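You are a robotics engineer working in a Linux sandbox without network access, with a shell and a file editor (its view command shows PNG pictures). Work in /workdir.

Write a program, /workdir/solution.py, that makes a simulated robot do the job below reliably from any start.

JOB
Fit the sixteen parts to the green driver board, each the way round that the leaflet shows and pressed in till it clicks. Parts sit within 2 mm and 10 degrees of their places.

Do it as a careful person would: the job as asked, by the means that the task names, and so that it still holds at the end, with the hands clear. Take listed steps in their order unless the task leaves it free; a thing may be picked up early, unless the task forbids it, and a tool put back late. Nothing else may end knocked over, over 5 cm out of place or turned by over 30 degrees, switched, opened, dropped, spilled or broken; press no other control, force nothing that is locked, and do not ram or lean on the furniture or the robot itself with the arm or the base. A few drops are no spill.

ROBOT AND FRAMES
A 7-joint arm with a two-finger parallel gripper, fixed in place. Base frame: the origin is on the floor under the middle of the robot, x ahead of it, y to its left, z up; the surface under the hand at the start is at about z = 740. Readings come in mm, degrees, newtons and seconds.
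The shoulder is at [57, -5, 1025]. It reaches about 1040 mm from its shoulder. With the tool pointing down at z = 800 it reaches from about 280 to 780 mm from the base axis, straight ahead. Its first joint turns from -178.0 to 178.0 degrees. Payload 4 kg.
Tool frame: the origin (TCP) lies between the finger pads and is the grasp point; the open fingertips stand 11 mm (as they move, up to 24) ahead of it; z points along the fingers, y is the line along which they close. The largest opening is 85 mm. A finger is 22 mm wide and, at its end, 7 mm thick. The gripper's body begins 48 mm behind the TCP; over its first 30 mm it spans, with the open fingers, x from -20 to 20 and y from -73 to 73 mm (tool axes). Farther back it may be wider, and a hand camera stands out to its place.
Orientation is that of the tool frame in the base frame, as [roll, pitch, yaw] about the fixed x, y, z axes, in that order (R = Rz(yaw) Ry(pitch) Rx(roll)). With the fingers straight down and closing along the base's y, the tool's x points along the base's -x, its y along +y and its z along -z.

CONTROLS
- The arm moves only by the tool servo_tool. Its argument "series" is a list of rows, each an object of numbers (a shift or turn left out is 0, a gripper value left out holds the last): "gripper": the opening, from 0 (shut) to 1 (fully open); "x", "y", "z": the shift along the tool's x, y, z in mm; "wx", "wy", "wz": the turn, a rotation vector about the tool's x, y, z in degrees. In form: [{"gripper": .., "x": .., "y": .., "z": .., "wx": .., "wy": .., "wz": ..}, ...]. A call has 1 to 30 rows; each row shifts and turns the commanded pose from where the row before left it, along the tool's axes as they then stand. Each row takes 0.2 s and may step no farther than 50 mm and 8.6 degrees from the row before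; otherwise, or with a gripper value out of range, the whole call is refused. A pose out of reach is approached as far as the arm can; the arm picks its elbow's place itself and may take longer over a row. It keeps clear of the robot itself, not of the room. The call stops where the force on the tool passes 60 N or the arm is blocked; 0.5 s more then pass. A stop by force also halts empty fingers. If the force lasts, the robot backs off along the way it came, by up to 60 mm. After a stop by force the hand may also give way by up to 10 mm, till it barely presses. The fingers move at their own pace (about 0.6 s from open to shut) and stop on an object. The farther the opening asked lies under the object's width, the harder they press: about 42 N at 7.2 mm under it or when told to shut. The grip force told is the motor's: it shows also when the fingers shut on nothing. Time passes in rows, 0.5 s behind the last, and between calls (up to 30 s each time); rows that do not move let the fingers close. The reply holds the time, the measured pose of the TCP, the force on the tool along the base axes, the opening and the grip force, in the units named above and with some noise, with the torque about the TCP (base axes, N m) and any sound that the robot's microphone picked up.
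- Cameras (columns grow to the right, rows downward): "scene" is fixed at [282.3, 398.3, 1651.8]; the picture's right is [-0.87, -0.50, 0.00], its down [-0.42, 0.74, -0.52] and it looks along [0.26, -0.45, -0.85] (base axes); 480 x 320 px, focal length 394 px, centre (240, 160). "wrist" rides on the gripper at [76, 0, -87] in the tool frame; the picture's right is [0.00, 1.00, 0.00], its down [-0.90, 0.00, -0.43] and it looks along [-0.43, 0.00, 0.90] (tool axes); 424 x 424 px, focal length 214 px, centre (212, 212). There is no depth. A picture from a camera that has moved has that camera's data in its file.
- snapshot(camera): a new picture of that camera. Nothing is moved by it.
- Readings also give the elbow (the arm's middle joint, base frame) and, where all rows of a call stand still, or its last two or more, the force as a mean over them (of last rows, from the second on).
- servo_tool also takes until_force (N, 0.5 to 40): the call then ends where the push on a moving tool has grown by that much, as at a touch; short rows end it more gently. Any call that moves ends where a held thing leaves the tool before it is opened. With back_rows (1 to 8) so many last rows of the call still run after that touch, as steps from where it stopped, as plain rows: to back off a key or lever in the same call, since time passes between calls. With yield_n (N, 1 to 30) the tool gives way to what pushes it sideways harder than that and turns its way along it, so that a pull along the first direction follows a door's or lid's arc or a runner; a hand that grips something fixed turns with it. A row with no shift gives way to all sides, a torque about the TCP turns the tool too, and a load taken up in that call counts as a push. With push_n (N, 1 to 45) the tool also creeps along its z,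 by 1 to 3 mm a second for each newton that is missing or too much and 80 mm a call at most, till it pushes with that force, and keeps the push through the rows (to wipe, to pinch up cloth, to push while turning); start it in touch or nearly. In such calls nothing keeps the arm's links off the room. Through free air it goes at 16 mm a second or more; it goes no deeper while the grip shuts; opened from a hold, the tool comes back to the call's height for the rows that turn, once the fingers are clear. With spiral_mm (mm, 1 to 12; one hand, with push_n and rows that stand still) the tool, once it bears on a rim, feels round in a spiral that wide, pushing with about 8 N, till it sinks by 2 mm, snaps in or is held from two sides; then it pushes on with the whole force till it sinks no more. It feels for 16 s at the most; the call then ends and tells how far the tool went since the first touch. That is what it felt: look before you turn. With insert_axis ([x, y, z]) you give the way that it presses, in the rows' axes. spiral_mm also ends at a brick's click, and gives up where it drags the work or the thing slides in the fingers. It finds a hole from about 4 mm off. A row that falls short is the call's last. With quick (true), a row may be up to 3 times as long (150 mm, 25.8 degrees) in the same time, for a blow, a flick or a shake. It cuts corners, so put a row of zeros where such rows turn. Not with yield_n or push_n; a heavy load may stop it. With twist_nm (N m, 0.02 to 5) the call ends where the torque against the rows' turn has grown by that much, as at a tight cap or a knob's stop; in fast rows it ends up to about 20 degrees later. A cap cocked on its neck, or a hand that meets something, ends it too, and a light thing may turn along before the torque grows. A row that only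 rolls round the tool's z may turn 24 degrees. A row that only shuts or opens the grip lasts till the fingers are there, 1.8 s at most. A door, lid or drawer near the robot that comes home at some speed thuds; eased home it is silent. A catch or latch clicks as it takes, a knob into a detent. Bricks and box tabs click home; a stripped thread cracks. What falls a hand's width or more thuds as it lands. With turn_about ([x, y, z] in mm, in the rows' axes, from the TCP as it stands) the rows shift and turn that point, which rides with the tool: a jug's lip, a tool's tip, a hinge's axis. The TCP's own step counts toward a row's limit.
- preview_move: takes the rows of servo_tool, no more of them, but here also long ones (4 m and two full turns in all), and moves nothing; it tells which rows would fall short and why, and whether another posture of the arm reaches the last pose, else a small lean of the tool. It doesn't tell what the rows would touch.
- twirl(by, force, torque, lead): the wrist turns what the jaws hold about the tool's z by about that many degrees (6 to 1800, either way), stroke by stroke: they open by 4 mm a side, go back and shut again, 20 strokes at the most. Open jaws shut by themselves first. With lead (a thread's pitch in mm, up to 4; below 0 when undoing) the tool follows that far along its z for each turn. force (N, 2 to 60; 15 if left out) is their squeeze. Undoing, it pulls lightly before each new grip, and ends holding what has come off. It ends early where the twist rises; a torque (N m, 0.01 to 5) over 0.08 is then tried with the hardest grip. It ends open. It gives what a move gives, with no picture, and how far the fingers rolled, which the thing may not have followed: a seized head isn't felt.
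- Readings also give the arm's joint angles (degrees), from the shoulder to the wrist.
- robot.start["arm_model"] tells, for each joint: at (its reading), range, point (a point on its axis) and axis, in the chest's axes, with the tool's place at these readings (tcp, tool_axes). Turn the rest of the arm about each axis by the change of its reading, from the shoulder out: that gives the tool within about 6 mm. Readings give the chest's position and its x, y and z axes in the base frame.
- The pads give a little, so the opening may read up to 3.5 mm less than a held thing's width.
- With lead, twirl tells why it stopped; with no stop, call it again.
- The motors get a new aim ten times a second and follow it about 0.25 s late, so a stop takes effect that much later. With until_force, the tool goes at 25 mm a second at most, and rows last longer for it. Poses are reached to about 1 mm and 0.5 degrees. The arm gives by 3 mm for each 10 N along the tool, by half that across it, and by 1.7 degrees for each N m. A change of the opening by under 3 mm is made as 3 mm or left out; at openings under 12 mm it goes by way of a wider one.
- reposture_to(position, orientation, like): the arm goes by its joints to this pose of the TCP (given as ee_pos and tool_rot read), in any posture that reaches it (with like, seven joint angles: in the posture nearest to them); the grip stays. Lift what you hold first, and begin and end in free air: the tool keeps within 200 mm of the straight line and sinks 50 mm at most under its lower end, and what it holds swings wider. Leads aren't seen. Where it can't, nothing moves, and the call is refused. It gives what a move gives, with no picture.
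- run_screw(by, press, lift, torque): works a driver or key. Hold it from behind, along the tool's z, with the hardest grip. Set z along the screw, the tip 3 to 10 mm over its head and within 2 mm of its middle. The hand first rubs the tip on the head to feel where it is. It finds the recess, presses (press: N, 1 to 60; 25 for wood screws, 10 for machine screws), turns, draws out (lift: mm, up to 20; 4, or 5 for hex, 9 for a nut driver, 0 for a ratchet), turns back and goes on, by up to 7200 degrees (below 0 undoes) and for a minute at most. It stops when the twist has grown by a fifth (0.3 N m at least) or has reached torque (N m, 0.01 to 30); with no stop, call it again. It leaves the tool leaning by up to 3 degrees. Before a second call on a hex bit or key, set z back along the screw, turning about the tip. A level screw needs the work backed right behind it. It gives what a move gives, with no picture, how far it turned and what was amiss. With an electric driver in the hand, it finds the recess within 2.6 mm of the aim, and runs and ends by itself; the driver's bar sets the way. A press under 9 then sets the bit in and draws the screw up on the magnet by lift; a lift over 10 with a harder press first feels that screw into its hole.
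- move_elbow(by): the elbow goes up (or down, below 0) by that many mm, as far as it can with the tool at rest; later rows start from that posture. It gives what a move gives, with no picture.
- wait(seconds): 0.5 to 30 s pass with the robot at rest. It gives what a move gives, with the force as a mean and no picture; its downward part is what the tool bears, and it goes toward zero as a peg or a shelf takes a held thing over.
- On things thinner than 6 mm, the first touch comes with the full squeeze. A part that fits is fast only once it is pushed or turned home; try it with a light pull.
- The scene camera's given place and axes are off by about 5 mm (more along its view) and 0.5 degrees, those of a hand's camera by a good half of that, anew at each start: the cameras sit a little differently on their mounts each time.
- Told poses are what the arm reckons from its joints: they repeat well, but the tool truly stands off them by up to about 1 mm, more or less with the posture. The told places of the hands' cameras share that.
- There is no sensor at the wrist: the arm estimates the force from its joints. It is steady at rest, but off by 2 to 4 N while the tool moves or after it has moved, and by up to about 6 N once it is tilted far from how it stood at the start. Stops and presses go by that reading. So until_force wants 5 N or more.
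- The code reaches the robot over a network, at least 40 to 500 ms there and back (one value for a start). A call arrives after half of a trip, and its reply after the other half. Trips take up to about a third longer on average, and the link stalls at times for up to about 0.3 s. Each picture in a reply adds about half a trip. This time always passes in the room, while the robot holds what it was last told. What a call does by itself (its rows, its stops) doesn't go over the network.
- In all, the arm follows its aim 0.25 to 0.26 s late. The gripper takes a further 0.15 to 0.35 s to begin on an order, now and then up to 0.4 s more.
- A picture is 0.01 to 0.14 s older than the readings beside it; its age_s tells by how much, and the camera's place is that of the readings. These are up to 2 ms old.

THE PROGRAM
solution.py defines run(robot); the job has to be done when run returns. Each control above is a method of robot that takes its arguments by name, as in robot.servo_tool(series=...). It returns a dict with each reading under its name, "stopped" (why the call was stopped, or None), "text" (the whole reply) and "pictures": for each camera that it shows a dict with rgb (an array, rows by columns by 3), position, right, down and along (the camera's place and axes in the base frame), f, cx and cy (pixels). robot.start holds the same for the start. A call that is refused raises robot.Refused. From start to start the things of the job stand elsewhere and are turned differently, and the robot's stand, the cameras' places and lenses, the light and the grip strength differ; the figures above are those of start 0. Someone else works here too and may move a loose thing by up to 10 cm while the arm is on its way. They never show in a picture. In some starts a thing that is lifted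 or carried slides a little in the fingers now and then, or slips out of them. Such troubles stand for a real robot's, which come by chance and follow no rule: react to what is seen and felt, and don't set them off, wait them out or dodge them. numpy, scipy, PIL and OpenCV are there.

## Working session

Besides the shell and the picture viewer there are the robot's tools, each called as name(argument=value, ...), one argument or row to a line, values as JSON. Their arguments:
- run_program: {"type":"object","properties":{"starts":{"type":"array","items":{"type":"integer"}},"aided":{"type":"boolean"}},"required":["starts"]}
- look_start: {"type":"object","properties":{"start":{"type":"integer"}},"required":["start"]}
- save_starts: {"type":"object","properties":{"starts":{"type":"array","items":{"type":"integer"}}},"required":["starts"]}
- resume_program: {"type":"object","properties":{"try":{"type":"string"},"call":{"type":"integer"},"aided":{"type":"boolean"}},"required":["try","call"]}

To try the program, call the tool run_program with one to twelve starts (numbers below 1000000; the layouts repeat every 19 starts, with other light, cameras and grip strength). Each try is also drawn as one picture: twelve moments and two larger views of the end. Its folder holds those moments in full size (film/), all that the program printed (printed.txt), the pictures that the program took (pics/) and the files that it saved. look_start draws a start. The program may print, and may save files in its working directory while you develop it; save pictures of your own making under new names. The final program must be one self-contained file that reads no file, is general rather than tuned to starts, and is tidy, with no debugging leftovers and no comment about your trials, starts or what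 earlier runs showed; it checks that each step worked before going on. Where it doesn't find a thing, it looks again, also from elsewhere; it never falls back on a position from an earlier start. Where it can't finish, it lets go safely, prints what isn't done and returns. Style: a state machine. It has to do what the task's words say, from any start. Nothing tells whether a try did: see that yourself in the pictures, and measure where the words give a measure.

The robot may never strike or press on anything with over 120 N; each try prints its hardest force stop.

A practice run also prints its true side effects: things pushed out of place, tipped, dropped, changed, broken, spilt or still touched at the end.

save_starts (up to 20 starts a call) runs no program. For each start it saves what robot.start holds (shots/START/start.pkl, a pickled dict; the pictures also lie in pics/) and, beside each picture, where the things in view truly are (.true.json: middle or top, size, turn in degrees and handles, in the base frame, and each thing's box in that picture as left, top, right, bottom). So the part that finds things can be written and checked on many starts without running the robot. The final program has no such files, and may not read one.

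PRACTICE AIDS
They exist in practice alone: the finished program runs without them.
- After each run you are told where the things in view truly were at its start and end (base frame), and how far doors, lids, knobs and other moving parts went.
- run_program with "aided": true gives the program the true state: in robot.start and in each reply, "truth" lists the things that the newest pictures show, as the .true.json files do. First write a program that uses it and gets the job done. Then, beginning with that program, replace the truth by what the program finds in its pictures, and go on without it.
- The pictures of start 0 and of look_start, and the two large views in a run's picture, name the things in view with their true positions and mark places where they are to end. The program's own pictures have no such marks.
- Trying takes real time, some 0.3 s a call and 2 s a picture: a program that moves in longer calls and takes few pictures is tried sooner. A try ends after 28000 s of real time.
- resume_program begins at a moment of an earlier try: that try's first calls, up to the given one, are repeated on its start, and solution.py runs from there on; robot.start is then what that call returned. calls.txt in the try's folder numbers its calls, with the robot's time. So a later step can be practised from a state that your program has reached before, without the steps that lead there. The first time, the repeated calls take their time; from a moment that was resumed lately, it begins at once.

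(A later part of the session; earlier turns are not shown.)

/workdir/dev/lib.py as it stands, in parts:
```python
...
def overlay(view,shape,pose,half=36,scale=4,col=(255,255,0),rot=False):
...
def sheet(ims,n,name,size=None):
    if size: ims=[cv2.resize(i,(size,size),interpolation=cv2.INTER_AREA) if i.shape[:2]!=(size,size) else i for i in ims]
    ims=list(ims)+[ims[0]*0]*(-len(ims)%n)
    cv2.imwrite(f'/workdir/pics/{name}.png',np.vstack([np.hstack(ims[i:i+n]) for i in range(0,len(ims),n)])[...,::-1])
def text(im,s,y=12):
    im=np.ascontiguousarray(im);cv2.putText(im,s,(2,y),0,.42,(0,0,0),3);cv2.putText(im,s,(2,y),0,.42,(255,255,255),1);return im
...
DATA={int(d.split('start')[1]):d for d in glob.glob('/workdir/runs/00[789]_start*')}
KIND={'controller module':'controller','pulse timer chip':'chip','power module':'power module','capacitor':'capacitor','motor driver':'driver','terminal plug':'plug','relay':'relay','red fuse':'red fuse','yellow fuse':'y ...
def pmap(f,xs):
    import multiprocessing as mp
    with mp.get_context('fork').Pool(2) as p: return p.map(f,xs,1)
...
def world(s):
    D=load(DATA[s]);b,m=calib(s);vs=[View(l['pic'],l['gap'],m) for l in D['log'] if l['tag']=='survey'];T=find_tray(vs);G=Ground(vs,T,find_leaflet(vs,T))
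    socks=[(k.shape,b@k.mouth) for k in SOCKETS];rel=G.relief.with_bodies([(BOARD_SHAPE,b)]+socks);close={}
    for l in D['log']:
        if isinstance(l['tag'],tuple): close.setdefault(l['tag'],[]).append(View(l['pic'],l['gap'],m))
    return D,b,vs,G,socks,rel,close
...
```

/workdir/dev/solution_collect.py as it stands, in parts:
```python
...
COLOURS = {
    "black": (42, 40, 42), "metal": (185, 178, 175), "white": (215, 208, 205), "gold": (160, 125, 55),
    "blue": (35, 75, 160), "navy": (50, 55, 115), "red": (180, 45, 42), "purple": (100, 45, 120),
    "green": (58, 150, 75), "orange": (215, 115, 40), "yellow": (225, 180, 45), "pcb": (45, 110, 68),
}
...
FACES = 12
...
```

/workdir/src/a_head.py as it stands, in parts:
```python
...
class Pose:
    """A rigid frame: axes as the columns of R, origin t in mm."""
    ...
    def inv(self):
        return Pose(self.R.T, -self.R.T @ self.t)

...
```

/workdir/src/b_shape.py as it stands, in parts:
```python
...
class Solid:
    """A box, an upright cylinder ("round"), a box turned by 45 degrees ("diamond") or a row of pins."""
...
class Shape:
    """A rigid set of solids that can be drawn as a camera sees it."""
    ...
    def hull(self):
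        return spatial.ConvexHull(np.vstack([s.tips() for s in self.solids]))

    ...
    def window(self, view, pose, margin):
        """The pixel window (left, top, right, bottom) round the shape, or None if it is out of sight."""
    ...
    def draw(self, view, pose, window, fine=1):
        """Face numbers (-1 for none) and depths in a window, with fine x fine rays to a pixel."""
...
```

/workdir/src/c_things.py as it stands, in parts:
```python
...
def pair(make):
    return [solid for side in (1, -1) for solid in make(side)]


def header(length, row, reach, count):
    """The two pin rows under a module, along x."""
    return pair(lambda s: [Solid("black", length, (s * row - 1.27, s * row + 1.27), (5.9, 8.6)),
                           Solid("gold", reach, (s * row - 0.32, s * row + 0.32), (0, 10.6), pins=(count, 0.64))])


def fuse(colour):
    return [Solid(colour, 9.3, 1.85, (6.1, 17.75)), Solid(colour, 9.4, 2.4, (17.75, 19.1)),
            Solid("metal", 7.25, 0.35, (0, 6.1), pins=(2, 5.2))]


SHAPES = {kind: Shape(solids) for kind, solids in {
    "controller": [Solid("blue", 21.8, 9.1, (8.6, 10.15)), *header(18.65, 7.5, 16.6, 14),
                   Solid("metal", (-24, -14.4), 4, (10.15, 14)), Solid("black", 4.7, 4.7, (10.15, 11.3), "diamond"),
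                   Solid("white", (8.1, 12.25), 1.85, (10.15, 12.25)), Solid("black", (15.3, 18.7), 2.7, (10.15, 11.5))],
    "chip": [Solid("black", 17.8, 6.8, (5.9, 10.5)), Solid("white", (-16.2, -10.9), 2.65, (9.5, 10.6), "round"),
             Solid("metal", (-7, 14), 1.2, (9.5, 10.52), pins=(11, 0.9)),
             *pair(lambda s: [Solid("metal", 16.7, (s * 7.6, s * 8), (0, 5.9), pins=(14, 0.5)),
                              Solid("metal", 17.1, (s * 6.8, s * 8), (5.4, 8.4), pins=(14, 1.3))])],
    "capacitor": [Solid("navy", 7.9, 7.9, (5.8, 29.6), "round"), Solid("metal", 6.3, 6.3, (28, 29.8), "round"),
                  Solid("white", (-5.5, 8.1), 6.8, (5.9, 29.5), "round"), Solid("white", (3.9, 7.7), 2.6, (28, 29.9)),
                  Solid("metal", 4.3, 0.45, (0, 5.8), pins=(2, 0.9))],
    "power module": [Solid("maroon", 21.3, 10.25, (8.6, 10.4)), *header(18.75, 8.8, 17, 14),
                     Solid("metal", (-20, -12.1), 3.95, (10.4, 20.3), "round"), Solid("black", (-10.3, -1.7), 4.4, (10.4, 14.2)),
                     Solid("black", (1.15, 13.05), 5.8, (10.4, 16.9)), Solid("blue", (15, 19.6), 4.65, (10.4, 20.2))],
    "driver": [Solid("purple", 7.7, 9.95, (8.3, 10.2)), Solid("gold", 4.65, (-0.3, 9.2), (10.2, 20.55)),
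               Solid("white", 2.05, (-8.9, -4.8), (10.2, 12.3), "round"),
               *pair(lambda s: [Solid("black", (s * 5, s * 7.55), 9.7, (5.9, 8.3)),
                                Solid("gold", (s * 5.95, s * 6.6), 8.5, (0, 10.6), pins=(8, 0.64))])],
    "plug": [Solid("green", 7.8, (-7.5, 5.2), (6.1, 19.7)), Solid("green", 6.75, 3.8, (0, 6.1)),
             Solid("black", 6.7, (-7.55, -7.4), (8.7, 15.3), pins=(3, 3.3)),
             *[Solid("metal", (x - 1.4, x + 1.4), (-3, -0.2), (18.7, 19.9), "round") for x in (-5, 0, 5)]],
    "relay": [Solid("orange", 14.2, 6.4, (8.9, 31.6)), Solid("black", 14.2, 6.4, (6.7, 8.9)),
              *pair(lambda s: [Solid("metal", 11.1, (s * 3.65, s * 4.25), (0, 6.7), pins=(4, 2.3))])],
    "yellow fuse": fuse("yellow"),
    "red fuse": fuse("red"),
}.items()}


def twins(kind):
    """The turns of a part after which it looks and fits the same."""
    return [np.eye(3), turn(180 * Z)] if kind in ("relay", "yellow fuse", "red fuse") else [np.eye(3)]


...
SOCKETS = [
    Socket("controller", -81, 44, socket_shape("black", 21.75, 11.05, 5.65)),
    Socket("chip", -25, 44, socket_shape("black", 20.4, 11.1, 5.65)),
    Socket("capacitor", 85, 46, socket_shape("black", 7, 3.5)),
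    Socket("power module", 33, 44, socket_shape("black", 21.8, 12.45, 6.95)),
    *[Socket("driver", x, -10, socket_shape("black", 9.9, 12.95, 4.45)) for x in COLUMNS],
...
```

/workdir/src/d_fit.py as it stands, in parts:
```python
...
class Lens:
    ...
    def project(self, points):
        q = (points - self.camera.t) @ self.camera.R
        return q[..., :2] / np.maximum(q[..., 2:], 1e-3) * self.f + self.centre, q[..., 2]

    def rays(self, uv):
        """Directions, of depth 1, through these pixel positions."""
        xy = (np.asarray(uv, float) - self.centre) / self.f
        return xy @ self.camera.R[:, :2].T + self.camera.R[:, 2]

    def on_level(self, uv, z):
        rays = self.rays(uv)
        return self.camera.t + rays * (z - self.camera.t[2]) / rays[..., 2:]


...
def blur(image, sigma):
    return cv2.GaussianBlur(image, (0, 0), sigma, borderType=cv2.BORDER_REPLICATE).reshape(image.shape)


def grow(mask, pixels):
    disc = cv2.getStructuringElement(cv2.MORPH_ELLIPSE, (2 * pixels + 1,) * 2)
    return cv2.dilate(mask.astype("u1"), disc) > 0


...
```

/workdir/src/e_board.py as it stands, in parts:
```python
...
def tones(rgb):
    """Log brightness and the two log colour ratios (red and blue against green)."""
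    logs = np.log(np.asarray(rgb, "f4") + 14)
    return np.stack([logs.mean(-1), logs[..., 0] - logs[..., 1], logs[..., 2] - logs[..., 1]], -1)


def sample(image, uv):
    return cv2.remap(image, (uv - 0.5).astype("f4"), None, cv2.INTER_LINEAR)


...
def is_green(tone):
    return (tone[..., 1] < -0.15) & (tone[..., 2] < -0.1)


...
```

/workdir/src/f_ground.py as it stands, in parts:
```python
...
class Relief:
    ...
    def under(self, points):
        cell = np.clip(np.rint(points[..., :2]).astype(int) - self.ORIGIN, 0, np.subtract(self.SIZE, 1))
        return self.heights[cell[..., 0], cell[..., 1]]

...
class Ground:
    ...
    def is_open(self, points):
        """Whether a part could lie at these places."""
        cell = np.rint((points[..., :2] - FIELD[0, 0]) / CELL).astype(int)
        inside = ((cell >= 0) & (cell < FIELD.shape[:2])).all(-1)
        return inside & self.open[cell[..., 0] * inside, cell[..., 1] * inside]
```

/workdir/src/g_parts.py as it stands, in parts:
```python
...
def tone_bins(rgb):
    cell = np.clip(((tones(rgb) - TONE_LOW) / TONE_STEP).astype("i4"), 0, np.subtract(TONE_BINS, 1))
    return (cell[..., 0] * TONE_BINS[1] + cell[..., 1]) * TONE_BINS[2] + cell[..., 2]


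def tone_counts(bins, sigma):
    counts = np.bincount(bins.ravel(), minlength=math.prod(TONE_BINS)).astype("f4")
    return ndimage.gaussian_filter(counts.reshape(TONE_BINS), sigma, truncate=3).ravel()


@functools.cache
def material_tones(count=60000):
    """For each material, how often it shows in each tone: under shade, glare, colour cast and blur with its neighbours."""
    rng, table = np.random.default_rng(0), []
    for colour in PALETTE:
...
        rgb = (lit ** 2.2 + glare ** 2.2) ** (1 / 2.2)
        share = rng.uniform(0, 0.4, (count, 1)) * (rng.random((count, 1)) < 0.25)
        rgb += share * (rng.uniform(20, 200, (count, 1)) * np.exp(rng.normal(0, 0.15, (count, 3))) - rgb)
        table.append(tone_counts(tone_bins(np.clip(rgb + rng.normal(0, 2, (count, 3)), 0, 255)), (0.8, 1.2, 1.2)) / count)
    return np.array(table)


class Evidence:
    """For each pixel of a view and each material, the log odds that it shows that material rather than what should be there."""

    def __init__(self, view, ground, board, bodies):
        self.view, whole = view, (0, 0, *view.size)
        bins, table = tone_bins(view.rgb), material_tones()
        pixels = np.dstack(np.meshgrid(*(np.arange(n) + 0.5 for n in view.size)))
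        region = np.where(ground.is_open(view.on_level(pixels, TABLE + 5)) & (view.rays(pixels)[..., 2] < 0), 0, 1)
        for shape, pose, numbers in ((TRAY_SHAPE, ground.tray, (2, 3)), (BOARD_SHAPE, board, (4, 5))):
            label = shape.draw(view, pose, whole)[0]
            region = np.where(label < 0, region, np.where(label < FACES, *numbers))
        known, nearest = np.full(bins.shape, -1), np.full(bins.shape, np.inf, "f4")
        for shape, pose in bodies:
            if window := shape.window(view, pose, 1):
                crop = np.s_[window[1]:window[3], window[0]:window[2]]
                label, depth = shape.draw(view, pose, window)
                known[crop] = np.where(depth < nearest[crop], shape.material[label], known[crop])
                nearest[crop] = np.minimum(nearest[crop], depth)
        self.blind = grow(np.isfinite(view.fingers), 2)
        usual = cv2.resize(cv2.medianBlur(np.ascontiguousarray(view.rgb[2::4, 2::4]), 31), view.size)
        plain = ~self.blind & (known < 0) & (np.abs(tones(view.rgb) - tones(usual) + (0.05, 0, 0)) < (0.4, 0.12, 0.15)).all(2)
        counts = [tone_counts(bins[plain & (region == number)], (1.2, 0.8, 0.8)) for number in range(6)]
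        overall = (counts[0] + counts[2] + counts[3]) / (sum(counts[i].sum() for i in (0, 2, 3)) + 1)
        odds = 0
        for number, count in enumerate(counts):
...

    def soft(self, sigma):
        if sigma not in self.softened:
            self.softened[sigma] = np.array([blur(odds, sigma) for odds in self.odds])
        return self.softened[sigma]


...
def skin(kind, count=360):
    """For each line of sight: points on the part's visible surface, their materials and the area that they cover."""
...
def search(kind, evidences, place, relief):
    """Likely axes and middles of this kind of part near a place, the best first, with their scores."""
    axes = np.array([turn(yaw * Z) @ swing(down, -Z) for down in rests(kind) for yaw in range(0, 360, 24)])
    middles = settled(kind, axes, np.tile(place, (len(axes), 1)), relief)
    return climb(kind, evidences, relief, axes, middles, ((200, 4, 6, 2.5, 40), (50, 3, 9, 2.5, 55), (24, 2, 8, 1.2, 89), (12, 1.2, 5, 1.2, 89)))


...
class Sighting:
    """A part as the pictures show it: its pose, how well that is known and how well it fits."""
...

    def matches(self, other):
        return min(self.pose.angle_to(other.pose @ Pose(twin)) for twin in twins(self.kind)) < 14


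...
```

```bash
cd /workdir && python3 - <<'E'
p='/workdir/src/c_things.py';s=open(p).read()
a=s.index('def header(');b=s.index('def twins')
s=s[:a]+'''def header(length, row, reach, count):
    """The two pin rows under a module, along x."""
    return pair(lambda s: [Solid("black", length, (s * row - 1.27, s * row + 1.27), (6, 8.5)),
                           Solid("gold", reach, (s * row - 0.35, s * row + 0.35), (0, 10.6), pins=(count, 0.8))])


def fuse(colour):
    return [Solid(colour, 9.4, 1.75, (6.1, 17.6)), Solid(colour, 9.4, 2.4, (17.6, 19)),
            Solid("metal", 7.3, 0.35, (0, 6.1), pins=(2, 5.2))]


SHAPES = {kind: Shape(solids) for kind, solids in {
    "controller": [Solid("blue", 21.7, 9, (8.4, 10.1)), *header(18.65, 7.6, 16.7, 14),
                   Solid("metal", (-23.8, -14.4), 4, (10.1, 13.8)), Solid("black", 4.75, 4.75, (10.1, 11.2), "diamond"),
                   Solid("white", (8, 12.1), 1.85, (10.1, 12.1)), Solid("black", (15.15, 18.85), 2.75, (10.1, 11.3))],
    "chip": [Solid("black", 17.8, 6.9, (6, 10.2)), Solid("white", (-16.1, -10.9), 2.6, (9.8, 10.6), "round"),
             Solid("metal", (-7.2, 14.2), 1.1, (9.8, 10.5), pins=(11, 1.3)),
             *pair(lambda s: [Solid("metal", 16.7, (s * 7.7, s * 8.1), (0, 6), pins=(14, 0.9)),
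                              Solid("metal", 17.1, (s * 6.9, s * 8.1), (5.4, 8.6), pins=(14, 1.4))])],
    "capacitor": [Solid("navy", 7.8, 7.8, (6, 29.6), "round"), Solid("metal", 6.4, 6.4, (28, 29.8), "round"),
                  Solid("white", (-4.8, 8.1), 6.45, (6.1, 29.55), "round"), Solid("white", (3.8, 7.5), 2.8, (28, 29.9)),
                  Solid("metal", 4.1, 0.45, (0, 6), pins=(2, 0.7))],
    "power module": [Solid("maroon", 21.15, 10.15, (8.5, 10.35)), *header(18.65, 8.8, 16.8, 14),
                     Solid("metal", (-20.05, -12.05), 4, (10.35, 20), "round"), Solid("black", (-10.5, -1.3), 4.4, (10.35, 14.2)),
                     Solid("black", (1, 13.05), 5.8, (10.35, 17)), Solid("blue", (14.8, 19.6), 4.65, (10.35, 20.1))],
    "driver": [Solid("purple", 7.55, 10.05, (8.45, 10.25)), Solid("gold", 4.7, (-0.45, 9.35), (10.25, 20.6)),
               Solid("white", 2.1, (-8.8, -4.6), (10.25, 12.1), "round"),
               *pair(lambda s: [Solid("black", (s * 5.1, s * 7.55), 9.9, (6, 8.45)),
                                Solid("gold", (s * 5.9, s * 6.65), 8.3, (0, 10.6), pins=(8, 0.9))])],
    "plug": [Solid("green", 7.8, (-7.35, 5.3), (6.1, 19.7)), Solid("green", 6.8, 3.8, (0, 6.1)),
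             Solid("black", 6.8, (-7.6, -7.3), (9, 15.9), pins=(3, 3.6)),
             *[Solid("metal", (x - 1.5, x + 1.5), (-3, 0), (18.7, 20.1), "round") for x in (-5, 0, 5)]],
    "relay": [Solid("orange", 14.2, 6.25, (9.2, 31.7)), Solid("black", 14.2, 6.25, (6.2, 9.2)),
              *pair(lambda s: [Solid("metal", 11, (s * 3.65, s * 4.15), (0, 6.2), pins=(4, 2.6))])],
    "yellow fuse": fuse("yellow"),
    "red fuse": fuse("red"),
}.items()}


'''+s[b:]
open(p,'w').write(s)
p='/workdir/src/g_parts.py';s=open(p).read()
s+='''

@functools.cache
def main_materials(kind):
    shares = np.bincount(skin(kind)[1].ravel()) / skin(kind)[1].size
    return np.nonzero(shares > 0.1)[0]


def showing(evidences, place, count):
    """The nearest views that show this place."""
    found = []
    for evidence in evidences:
        uv, depth = evidence.view.project(place)
        if depth > 40 and ((uv > 8) & (uv + 8 < evidence.view.size)).all() and not evidence.blind[int(uv[1]), int(uv[0])]:
            found.append((np.linalg.norm(place - evidence.view.camera.t), evidence))
    return [evidence for _, evidence in sorted(found, key=lambda f: f[0])[:count]]


def spot_parts(evidences, wanted, ground, relief):
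    """Rough sightings of the wanted kinds of part (a count for each) that are not yet explained in the views."""
    field = np.dstack([FIELD, relief.under(FIELD) + 6])
    projections = [evidence.view.project(field) for evidence in evidences]
    weights = [sample((~e.blind).astype("f4"), uv) * (depth > 40) * (200 / np.maximum(depth, 150)) ** 3 for e, (uv, depth) in zip(evidences, projections)]
    options = []
    for kind, count in wanted.items():
        odds = sum(weight * sample(blur(e.odds[main_materials(kind)].max(0), 2.5), uv) for e, (uv, _), weight in zip(evidences, projections, weights))
        odds = np.where(ground.open & (sum(weights) > 0.05), odds / (sum(weights) + 0.05), -9).astype("f4")
        peaks = np.argwhere((odds == cv2.dilate(odds, np.ones((7, 7), "u1"))) & (odds > -0.7))
        for cell in sorted(map(tuple, peaks), key=lambda cell: -odds[cell])[:count + 3]:
            if near := showing(evidences, field[cell], 3):
                axes, middles, _ = search(kind, near, field[cell], relief)
                options.append(Sighting(kind, Pose(axes[0], middles[0] - axes[0] @ SHAPES[kind].middle), None, 0.17, near, relief))
    found = []
    for option in sorted(options, key=lambda s: -s.support):
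        if option.is_real() and sum(s.kind == option.kind for s in found) < wanted[option.kind] and not any(map(option.overlaps, found)):
            found.append(option)
    return found
'''
s=s.replace('''    def matches(self, other):''','''    def is_real(self):
        return self.support > 0.1 * skin(self.kind)[2].mean()

    def overlaps(self, other):
        return any((a.shape.hull.equations @ np.append(a.pose.inv() @ b.middle, 1)).max() < 2 for a, b in ((self, other), (other, self)))

    def matches(self, other):''')
open(p,'w').write(s)
E
cat > dev/p9.py <<'E'
from lib import *
import collections
def f(s):
    D,b,vs,G,socks,rel,close=world(s);t0=time.process_time();want=collections.Counter(k.kind for k in SOCKETS);found=[]
    for rnd in range(3):
        E=[Evidence(v,G,b,socks+[(x.shape,x.pose) for x in found]) for v in vs];new=spot_parts(E,want,G,rel);found+=new;want-=collections.Counter(x.kind for x in new)
        if not want or not new:break
    T=[(KIND[n],np.array(P)) for n,P in close];msg=[];st=[];ims=[]
    for k,P in T:
        d=min([np.linalg.norm((x.middle-P)[:2]) for x in found if x.kind==k]+[999])
        if d>9: msg.append('MISS %s %s'%(k,P));ims+=[text(overlay(e.view,SHAPES[k],Pose(t=P-SHAPES[k].middle),half=30,scale=3,col=(0,0,0)),'%d miss %s'%(s,k)) for e in showing(E,P,2)]
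    for x in found:
        d=min([np.linalg.norm((x.middle-P)[:2]) for k,P in T if x.kind==k]+[999]);r=x.support/skin(x.kind)[2].mean()
        if d>9: msg.append('FALSE %s %s %.2f'%(x.kind,x.middle.round(),r));ims+=[text(overlay(e.view,x.shape,x.pose,half=30,scale=3),'%d false %s'%(s,x.kind)) for e in showing(E,x.middle,2)]
        else: st.append((x.kind,d,r))
    print(s,rnd,round(time.process_time()-t0,1),*msg,flush=True);return st,ims
R=pmap(f,sorted(DATA));S=[x for r in R for x in r[0]]
for k in SHAPES: print(k,np.percentile([x[1] for x in S if x[0]==k],[50,100]),np.percentile([x[2] for x in S if x[0]==k],[0,10,50]))
sheet([i for r in R for i in r[1]][:48],8,'a')
E
python3 dev/p9.py
```

```text
20 1 5.0 MISS driver [686. 510. 759.] FALSE driver [689. 519. 745.] 1.28
19 1 5.0 MISS yellow fuse [ 725.61 -368.77  753.  ] MISS plug [534. 215. 759.] MISS driver [590. 224. 765.] MISS plug [610. 298. 759.] FALSE plug [536. -28. 773.] 2.30 FALSE plug [505. -32. 775.] 2.24 FALSE yellow fuse [ 715. -364.  755.] 2.40 FALSE driver [ 669. -495.  737.] 0.56
22 0 1.9
21 1 3.7 MISS driver [517. 206. 759.] FALSE driver [ 667. -490.  746.] 0.34
23 1 3.7 FALSE plug [503. -25. 770.] 2.37
24 0 1.9 MISS plug [589. 211. 765.] MISS chip [762. 300. 760.] MISS driver [639. 399. 747.] FALSE chip [733. 351. 754.] 2.42 FALSE plug [452. -92. 764.] 2.34 FALSE driver [ 667. -440.  739.] 0.65
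25 0 2.3 MISS yellow fuse [ 817.27 -287.81  753.  ] MISS relay [ 676. -128.  765.] MISS driver [510. 200. 759.] MISS plug [661. 258. 765.] MISS plug [631. 277. 765.] MISS chip [664. 399. 745.] FALSE chip [ 634. -425.  745.] 2.39 FALSE relay [ 657. -428.  755.] 1.34 FALSE plug [625. 112. 774.] 2.52 FALSE plug [494. -12. 777.] 1.75 FALSE yellow fuse [ 832. -285.  742.] 2.11 FALSE driver [ 673. -123.  761.] 0.48
26 1 3.6 MISS plug [570. 329. 765.] FALSE plug [643. 144. 773.] 1.98
27 0 2.2 MISS chip [640.  63. 754.] MISS driver [590. 198. 765.] MISS plug [604. 286. 765.] FALSE chip [ 635. -424.  748.] 2.33 FALSE plug [498. -24. 771.] 1.33 FALSE driver [ 671. -428.  752.] 1.06
28 1 3.2 MISS relay [ 574. -214.  746.] MISS plug [617. 403. 765.] MISS driver [516. 462. 759.] FALSE plug [624. 108. 777.] 1.85 FALSE relay [ 580. -224.  735.] 0.42 FALSE driver [800. 541. 749.] 0.52
29 0 2.1 MISS driver [598. 159. 765.] FALSE driver [ 667. -489.  750.] 0.49
30 0 2.3 MISS chip [696. 295. 760.] FALSE chip [499. -36. 755.] 2.16
31 0 2.3 MISS driver [584. 264. 765.] MISS driver [512. 276. 759.] MISS chip [813. 307. 751.] FALSE chip [795. 290. 747.] 2.04 FALSE driver [ 666. -484.  752.] 0.73 FALSE driver [812. 308. 751.] 0.60
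32 0 2.3 MISS plug [606. 334. 750.] MISS driver [551. 351. 747.] FALSE plug [508.   1. 763.] 1.16 FALSE driver [ 667. -493.  744.] 0.46
33 0 2.2 MISS plug [657. 316. 765.] FALSE plug [645. 143. 776.] 1.64
34 0 2.3 MISS driver [761.  60. 759.] MISS controller [737. 122. 761.] MISS driver [614. 280. 765.] FALSE controller [ 650. -551.  746.] 0.49 FALSE driver [827. 280. 765.] 0.45 FALSE driver [ 717. -488.  748.] 0.21
35 1 3.7 MISS relay [ 547. -279.  765.] MISS chip [708. 269. 760.] MISS driver [474. 288. 747.] FALSE chip [ 633. -428.  746.] 2.46 FALSE relay [ 660. -428.  754.] 1.18 FALSE driver [ 673. -435.  743.] 0.83
36 0 2.4 MISS driver [632. 390. 765.] MISS plug [664. 395. 765.] FALSE plug [627.  98. 775.] 1.93 FALSE driver [ 638. -443.  751.] 0.52
37 0 2.2 MISS chip [521. 321. 754.] MISS plug [581. 474. 765.] FALSE chip [496. 228. 760.] 1.60 FALSE plug [493. 201. 772.] 1.83
controller [1.41 3.19] [1.37 1.42 1.59]
chip [1.24 5.4 ] [1.28 1.43 1.7 ]
capacitor [1.39 7.05] [0.85 1.06 1.53]
power module [1.45 4.05] [0.81 1.04 1.28]
driver [1.16 5.72] [0.17 0.39 0.81]
plug [1.18 3.64] [1.1  1.26 1.68]
relay [1.5  2.96] [0.29 1.17 1.57]
yellow fuse [4.97 8.12] [1.34 1.64 2.09]
red fuse [1.09 5.98] [0.77 1.77 2.24]
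```

View /workdir/pics/a.png

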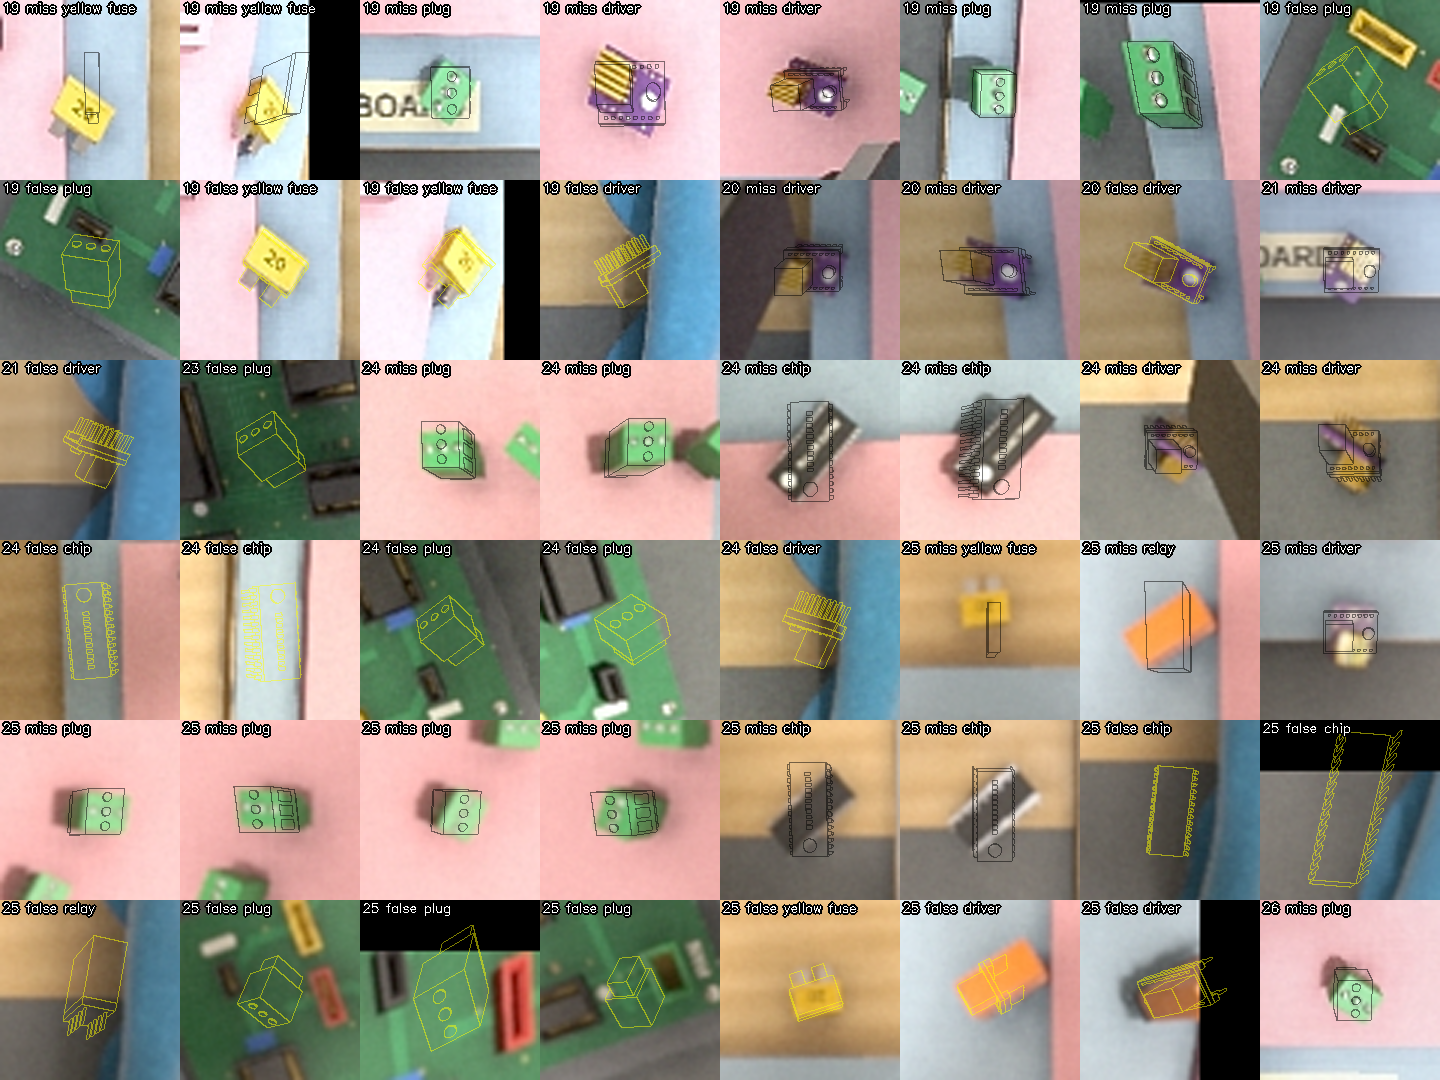

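```bash
cd /workdir && cat > dev/p10.py <<'E'
from lib import *
import collections
A=collections.defaultdict(list)
for s in (19,20,23,25,27,30,33,36):
    D,b,vs,G,socks,rel,close=world(s)
    for v in vs+[x[0] for x in close.values()]:
        px=np.dstack(np.meshgrid(np.arange(424),np.arange(424)))+.5;ok=~grow(np.isfinite(v.fingers),3);t=tones(v.rgb)
        lt=TRAY_SHAPE.draw(v,G.tray,(0,0,424,424))[0];lb=BOARD_SHAPE.draw(v,b,(0,0,424,424))[0];tab=G.is_open(v.on_level(px,745))&(lt<0)&(lb<0)&ok
        for n,m in dict(mat=tab&(t[...,2]>-.2),wood=tab&(t[...,2]<-.2),tray=(lt>=0)&(lt<12)&(lb<0)&ok,foam=(lt>=12)&(lb<0)&ok,base=(lb>=0)&(lb<12)&ok,pcb=(lb>=12)&ok&is_green(t)).items():
            if m.sum()>1500:A[n].append(np.median(v.rgb[m],0))
for n,v in A.items():print(n,np.median(v,0),tones(np.array(v)).std(0))
E
python3 dev/p10.py
```

```text
mat [102. 108. 107.] [0.23 0.11 0.06]
wood [210. 168. 112.] [0.18 0.08 0.05]
tray [166.  183.  193.5] [0.19 0.04 0.04]
foam [243. 179. 183.] [0.17 0.1  0.04]
base [ 98. 103. 105.] [0.22 0.05 0.06]
pcb [ 68.  126.5  82.5] [0.17 0.09 0.06]
```

```bash
cd /workdir && python3 - <<'E'
p='/workdir/src/g_parts.py';s=open(p).read()
a=s.index('@functools.cache\ndef material_tones');b=s.index('    def soft(self')
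s=s[:a]+'''@functools.cache
def tone_spread(colour, count=60000):
    """How often a colour shows in each tone: under shade, glare, colour cast and blur with its neighbours."""
    rng = np.random.default_rng(0)
    lit = colour * np.exp(rng.normal(-0.03, 0.3, (count, 1)) + rng.normal(0, 0.045, (count, 3)))
    glare = np.where(rng.random((count, 1)) < 0.1, rng.uniform(0, 220, (count, 1)), rng.exponential(10, (count, 1)))
    rgb = (lit ** 2.2 + glare ** 2.2) ** (1 / 2.2)
    share = rng.uniform(0, 0.4, (count, 1)) * (rng.random((count, 1)) < 0.25)
    rgb += share * (rng.uniform(20, 200, (count, 1)) * np.exp(rng.normal(0, 0.15, (count, 3))) - rgb)
    return tone_counts(tone_bins(np.clip(rgb + rng.normal(0, 2, (count, 3)), 0, 255)), (0.8, 1.2, 1.2)) / count


MAT, WOOD, CLOTH = (98, 98, 98), (200, 160, 108), (45, 120, 175)
REGION_COLOURS = [[MAT, WOOD], [MAT, WOOD, CLOTH], [(160, 176, 188)], [(230, 168, 172)], [(95, 96, 100)], [(60, 116, 74)]]


class Evidence:
    """For each pixel of a view and each material, the log odds that it shows that material rather than what should be there.

    The ground falls into regions: open table, the rest of the room, tray, foam, the board's base and its green top.
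    """

    def __init__(self, view, ground, board, bodies):
        self.view, whole = view, (0, 0, *view.size)
        bins, tone = tone_bins(view.rgb), tones(view.rgb)
        pixels = np.dstack(np.meshgrid(*(np.arange(n) + 0.5 for n in view.size)))
        region = np.where(ground.is_open(view.on_level(pixels, TABLE + 5)) & (view.rays(pixels)[..., 2] < 0), 0, 1)
        for shape, pose, numbers in ((TRAY_SHAPE, ground.tray, (2, 3)), (BOARD_SHAPE, board, (4, 5))):
            label = shape.draw(view, pose, whole)[0]
            region = np.where(label < 0, region, np.where(label < FACES, *numbers))
        known, nearest = np.full(bins.shape, -1), np.full(bins.shape, np.inf, "f4")
        for shape, pose in bodies:
            if window := shape.window(view, pose, 1):
                crop = np.s_[window[1]:window[3], window[0]:window[2]]
                label, depth = shape.draw(view, pose, window)
                known[crop] = np.where(depth < nearest[crop], shape.material[label], known[crop])
                nearest[crop] = np.minimum(nearest[crop], depth)
        self.blind = grow(np.isfinite(view.fingers), 2)

        def near(seen, usual):
            return (np.abs(seen - usual + np.float32([0.05, 0, 0])) < (0.4, 0.12, 0.15)).all(-1)

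        plain = near(tone, tones(cv2.resize(cv2.medianBlur(np.ascontiguousarray(view.rgb[2::4, 2::4]), 31), view.size)))
        expected = 0
        for number, colours in enumerate(REGION_COLOURS):
            inside = (region == number) & ~self.blind & (known < 0)
            spread = np.mean([tone_spread(colour) for colour in colours], 0)
            if inside.sum() > 200:
                chosen = bins[inside][plain[inside] | near(tone[inside], np.median(tone[inside], 0)) | (number == 1)]
                spread = 0.1 * spread + 0.9 * (tone_counts(chosen, (1.2, 0.8, 0.8)) + 1500 * spread) / (len(chosen) + 1500)
            expected = expected + blur((region == number).astype("f4"), 2) * spread[bins]
        likely = np.array([tone_spread(colour)[bins] for colour in COLOURS.values()])
        for number in np.unique(known[known >= 0]):
            expected = np.maximum(expected, 1.5 * likely[number] * grow(known == number, 1))
        self.odds = np.minimum(np.log(0.1 + 0.9 * likely / (0.9 * expected + 0.1 * likely.mean(0) + 1e-9)), 2.3)
        self.odds[:, self.blind] = 0
        self.odds[:, [0, -1]] = self.odds[:, :, [0, -1]] = 0
        self.softened = {}

'''+s[b:]
open(p,'w').write(s)
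E
sed -i "s/if d>9: msg/if d>(9 if 'yellow' not in (k if 'P' in dir() else '') else 20): msg/" dev/p9.py; sed -i "s/if d>(9 if 'yellow' not in (k if 'P' in dir() else '') else 20): msg/if d>17: msg/" dev/p9.py; python3 dev/p9.py
```

```text
20 0 3.8
19 1 5.1
22 0 1.9
21 1 3.5 MISS driver [621. 265. 765.] FALSE driver [ 668. -488.  752.] 0.25
24 0 1.9
23 1 3.5 MISS driver [556. 114. 762.] FALSE plug [717. 228. 768.] 1.30 FALSE driver [ 665. -486.  752.] 0.17
25 0 2.2 MISS driver [510. 200. 759.] MISS chip [664. 399. 745.] FALSE chip [ 633. -427.  745.] 2.45 FALSE driver [ 666. -431.  752.] 0.85
26 1 3.5 MISS driver [487. 364. 747.]
27 0 2.2 MISS chip [640.  63. 754.] MISS driver [590. 198. 765.] FALSE chip [ 630. -422.  745.] 2.31 FALSE driver [ 667. -429.  752.] 0.41
29 0 2.2 MISS driver [598. 159. 765.] FALSE driver [ 668. -493.  738.] 0.40
28 1 3.6 MISS relay [ 574. -214.  746.] MISS driver [516. 462. 759.] FALSE relay [501. 229. 762.] 0.26 FALSE driver [798. 542. 749.] 0.18
30 0 2.3 MISS chip [696. 295. 760.] FALSE chip [501. -40. 759.] 1.60
31 0 2.3 MISS driver [719. 208. 765.] FALSE driver [ 665. -492.  741.] 0.47
33 0 2.1
32 1 3.5 MISS driver [551. 351. 747.] FALSE driver [ 666. -490.  747.] 0.38
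34 1 3.5 MISS controller [737. 122. 761.] FALSE controller [ 664. -555.  746.] 0.52
35 1 3.5 MISS chip [708. 269. 760.] MISS driver [474. 288. 747.] FALSE chip [ 634. -427.  746.] 2.43 FALSE driver [ 667. -430.  747.] 0.66
36 0 2.3 MISS chip [820. 374. 760.] FALSE chip [502. -52. 757.] 1.26
37 1 3.6 MISS chip [521. 321. 754.] FALSE chip [500. 238. 756.] 1.79
controller [1.36 2.88] [1.29 1.38 1.59]
chip [1.3  5.33] [1.06 1.24 1.68]
capacitor [1.58 7.34] [0.58 1.03 1.37]
power module [1.23 2.74] [0.99 1.02 1.26]
driver [1.04 3.16] [0.16 0.33 0.74]
plug [1.26 3.78] [1.   1.23 1.56]
relay [1.3  4.03] [0.71 1.22 1.53]
yellow fuse [ 5.26 13.99] [1.15 1.94 2.24]
red fuse [1.17 5.25] [0.47 1.22 2.27]
```

View /workdir/pics/a.png

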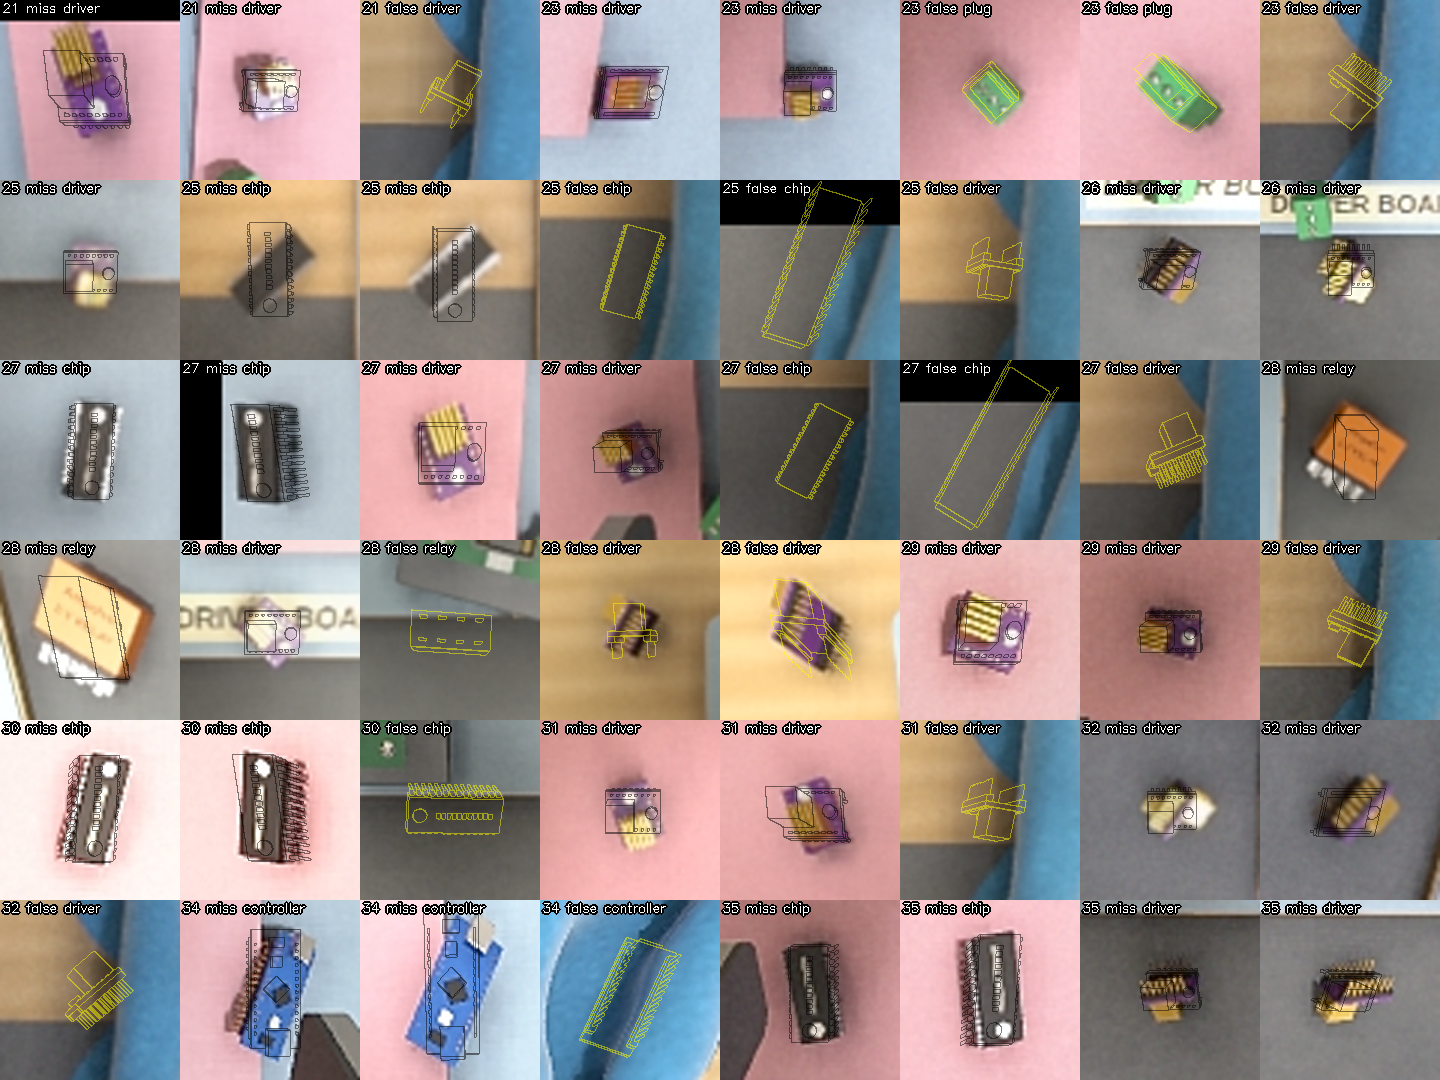

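```bash
cd /workdir && python3 - <<'E'
p='/workdir/src/g_parts.py';s=open(p).read()
a=s.index('\n        def near(seen');b=s.index('        likely = np.array([tone_spread')
s=s[:a]+'''        plain = plain_areas(view, pixels) & ~self.blind
        expected = 0
        for number, colours in enumerate(REGION_COLOURS):
            chosen = bins[(region == number) & ~self.blind & (known < 0) & (plain | (number in (1, 4, 5)))]
            spread = np.mean([tone_spread(colour) for colour in colours], 0)
            if len(chosen) > 200:
                spread = 0.1 * spread + 0.9 * (tone_counts(chosen, (1.2, 0.8, 0.8)) + 1500 * spread) / (len(chosen) + 1500)
            expected = expected + blur((region == number).astype("f4"), 2) * spread[bins]
'''+s[b:]
s=s.replace("        bins, tone = tone_bins(view.rgb), tones(view.rgb)\n","        bins = tone_bins(view.rgb)\n")
s=s.replace("        self.odds = np.minimum(np.log(0.1 + 0.9 * likely / (0.9 * expected + 0.1 * likely.mean(0) + 1e-9)), 2.3)\n","""        anything = likely.mean(0) + 1e-9
        self.odds = np.log((0.87 * likely + 0.03 * anything + 0.1 * expected) / (0.9 * expected + 0.1 * anything))
        self.odds = np.minimum(self.odds, np.where(plain, np.float32(0), np.float32(2.3)))
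""")
s=s.replace('''MAT, WOOD, CLOTH =''','''def plain_areas(view, pixels):
    """The pixels of smooth areas that are larger than any part."""
    tone = blur(tones(view.rgb), 1)
    slope = sum(cv2.Sobel(tone, cv2.CV_32F, dx, dy, ksize=1, scale=0.5) ** 2 for dx, dy in ((1, 0), (0, 1))).sum(2)
    smooth = slope < max(0.03 ** 2, 5 * np.median(slope))
    _, labels = cv2.connectedComponents(cv2.erode(smooth.astype("u1"), np.ones((3, 3), "u1")), connectivity=4)
    depth = (view.camera.t[2] - TRAY) / np.maximum(-view.rays(pixels)[..., 2], 0.3)
    areas = np.bincount(labels.ravel(), ((depth / view.f) ** 2).ravel())
    return grow((labels > 0) & (areas > 1800)[labels], 1)


MAT, WOOD, CLOTH =''')
s=s.replace("[(95, 96, 100)],",'[(95, 96, 100), COLOURS["black"]],')
open(p,'w').write(s)
E
python3 dev/p9.py
```

```text
20 0 3.6
19 0 3.6 MISS driver [590. 224. 765.] FALSE driver [ 668. -489.  744.] 0.38
22 0 1.8 MISS controller [767. 169. 756.] FALSE controller [ 733. -516.  749.] 2.14
21 1 3.2 MISS driver [621. 265. 765.] FALSE driver [ 669. -493.  739.] 0.47
24 0 1.8
23 1 3.1 MISS driver [556. 114. 762.] MISS controller [776. 132. 759.] MISS driver [473. 157. 750.] FALSE controller [ 614. -487.  748.] 1.69 FALSE plug [716. 227. 765.] 1.36 FALSE driver [519. 244. 757.] 0.87 FALSE driver [522. 226. 757.] 0.81
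25 0 2.0 MISS yellow fuse [ 817.27 -287.81  753.  ] MISS driver [510. 200. 759.] MISS chip [664. 399. 745.] FALSE chip [ 631. -426.  747.] 2.16 FALSE yellow fuse [523. 329. 752.] 2.67 FALSE driver [ 666. -431.  742.] 0.99
26 0 2.0
28 0 2.1 MISS yellow fuse [ 757. -174.  751.] MISS yellow fuse [ 749.59 -169.85  753.  ] MISS driver [516. 462. 759.] FALSE yellow fuse [518. 486. 751.] 2.75 FALSE driver [797. 541. 748.] 0.32 FALSE driver [ 756. -177.  747.] 0.10
27 0 2.2 MISS capacitor [ 480. -268.  748.] MISS driver [590. 198. 765.] FALSE capacitor [ 645. -484.  735.] 1.42 FALSE driver [ 668. -437.  743.] 0.76
30 0 1.9 MISS capacitor [ 828. -281.  748.] MISS chip [696. 295. 760.] FALSE capacitor [ 643. -427.  748.] 2.03 FALSE chip [502. -40. 763.] 1.54
29 1 3.0 MISS yellow fuse [ 634.42 -242.14  753.  ] MISS driver [598. 159. 765.] MISS driver [705. 309. 759.] FALSE yellow fuse [517. 250. 752.] 2.80 FALSE driver [518. 230. 757.] 0.87 FALSE driver [ 665. -491.  742.] 0.72
31 0 1.9 MISS yellow fuse [ 796.72 -360.07  753.  ] MISS driver [719. 208. 765.] FALSE yellow fuse [518. 221. 752.] 3.09 FALSE driver [520. 236. 756.] 0.89
32 1 2.9 MISS controller [771. 114. 756.] MISS driver [551. 351. 747.] FALSE controller [ 628. -493.  749.] 1.64 FALSE driver [520. 242. 755.] 0.81
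33 0 1.8
35 0 1.9 MISS chip [708. 269. 760.] MISS driver [474. 288. 747.] MISS driver [640. 333. 765.] FALSE chip [ 634. -426.  745.] 2.38 FALSE driver [ 665. -431.  747.] 0.44 FALSE driver [707. 268. 761.] 0.17
34 1 3.1 MISS controller [737. 122. 761.] MISS driver [614. 280. 765.] FALSE controller [ 659. -548.  751.] 1.18 FALSE driver [ 713. -494.  744.] 0.13
36 0 2.0
37 1 3.1 MISS yellow fuse [ 795.26 -168.34  753.  ] MISS driver [609. 419. 765.] FALSE yellow fuse [519. 491. 752.] 2.73 FALSE driver [518. 437. 743.] 0.41
controller [0.64 3.42] [0.88 1.38 1.86]
chip [1.31 2.19] [1.3  1.33 1.78]
capacitor [1.49 6.08] [0.78 0.98 1.43]
power module [1.15 2.26] [1.2  1.34 1.6 ]
driver [1.14 7.15] [0.43 0.62 1.01]
plug [1.35 6.39] [1.02 1.28 1.58]
relay [1.23 9.04] [0.33 1.14 1.57]
yellow fuse [ 4.96 11.16] [1.38 1.98 2.27]
red fuse [1.36 5.91] [0.41 1.21 2.25]
```

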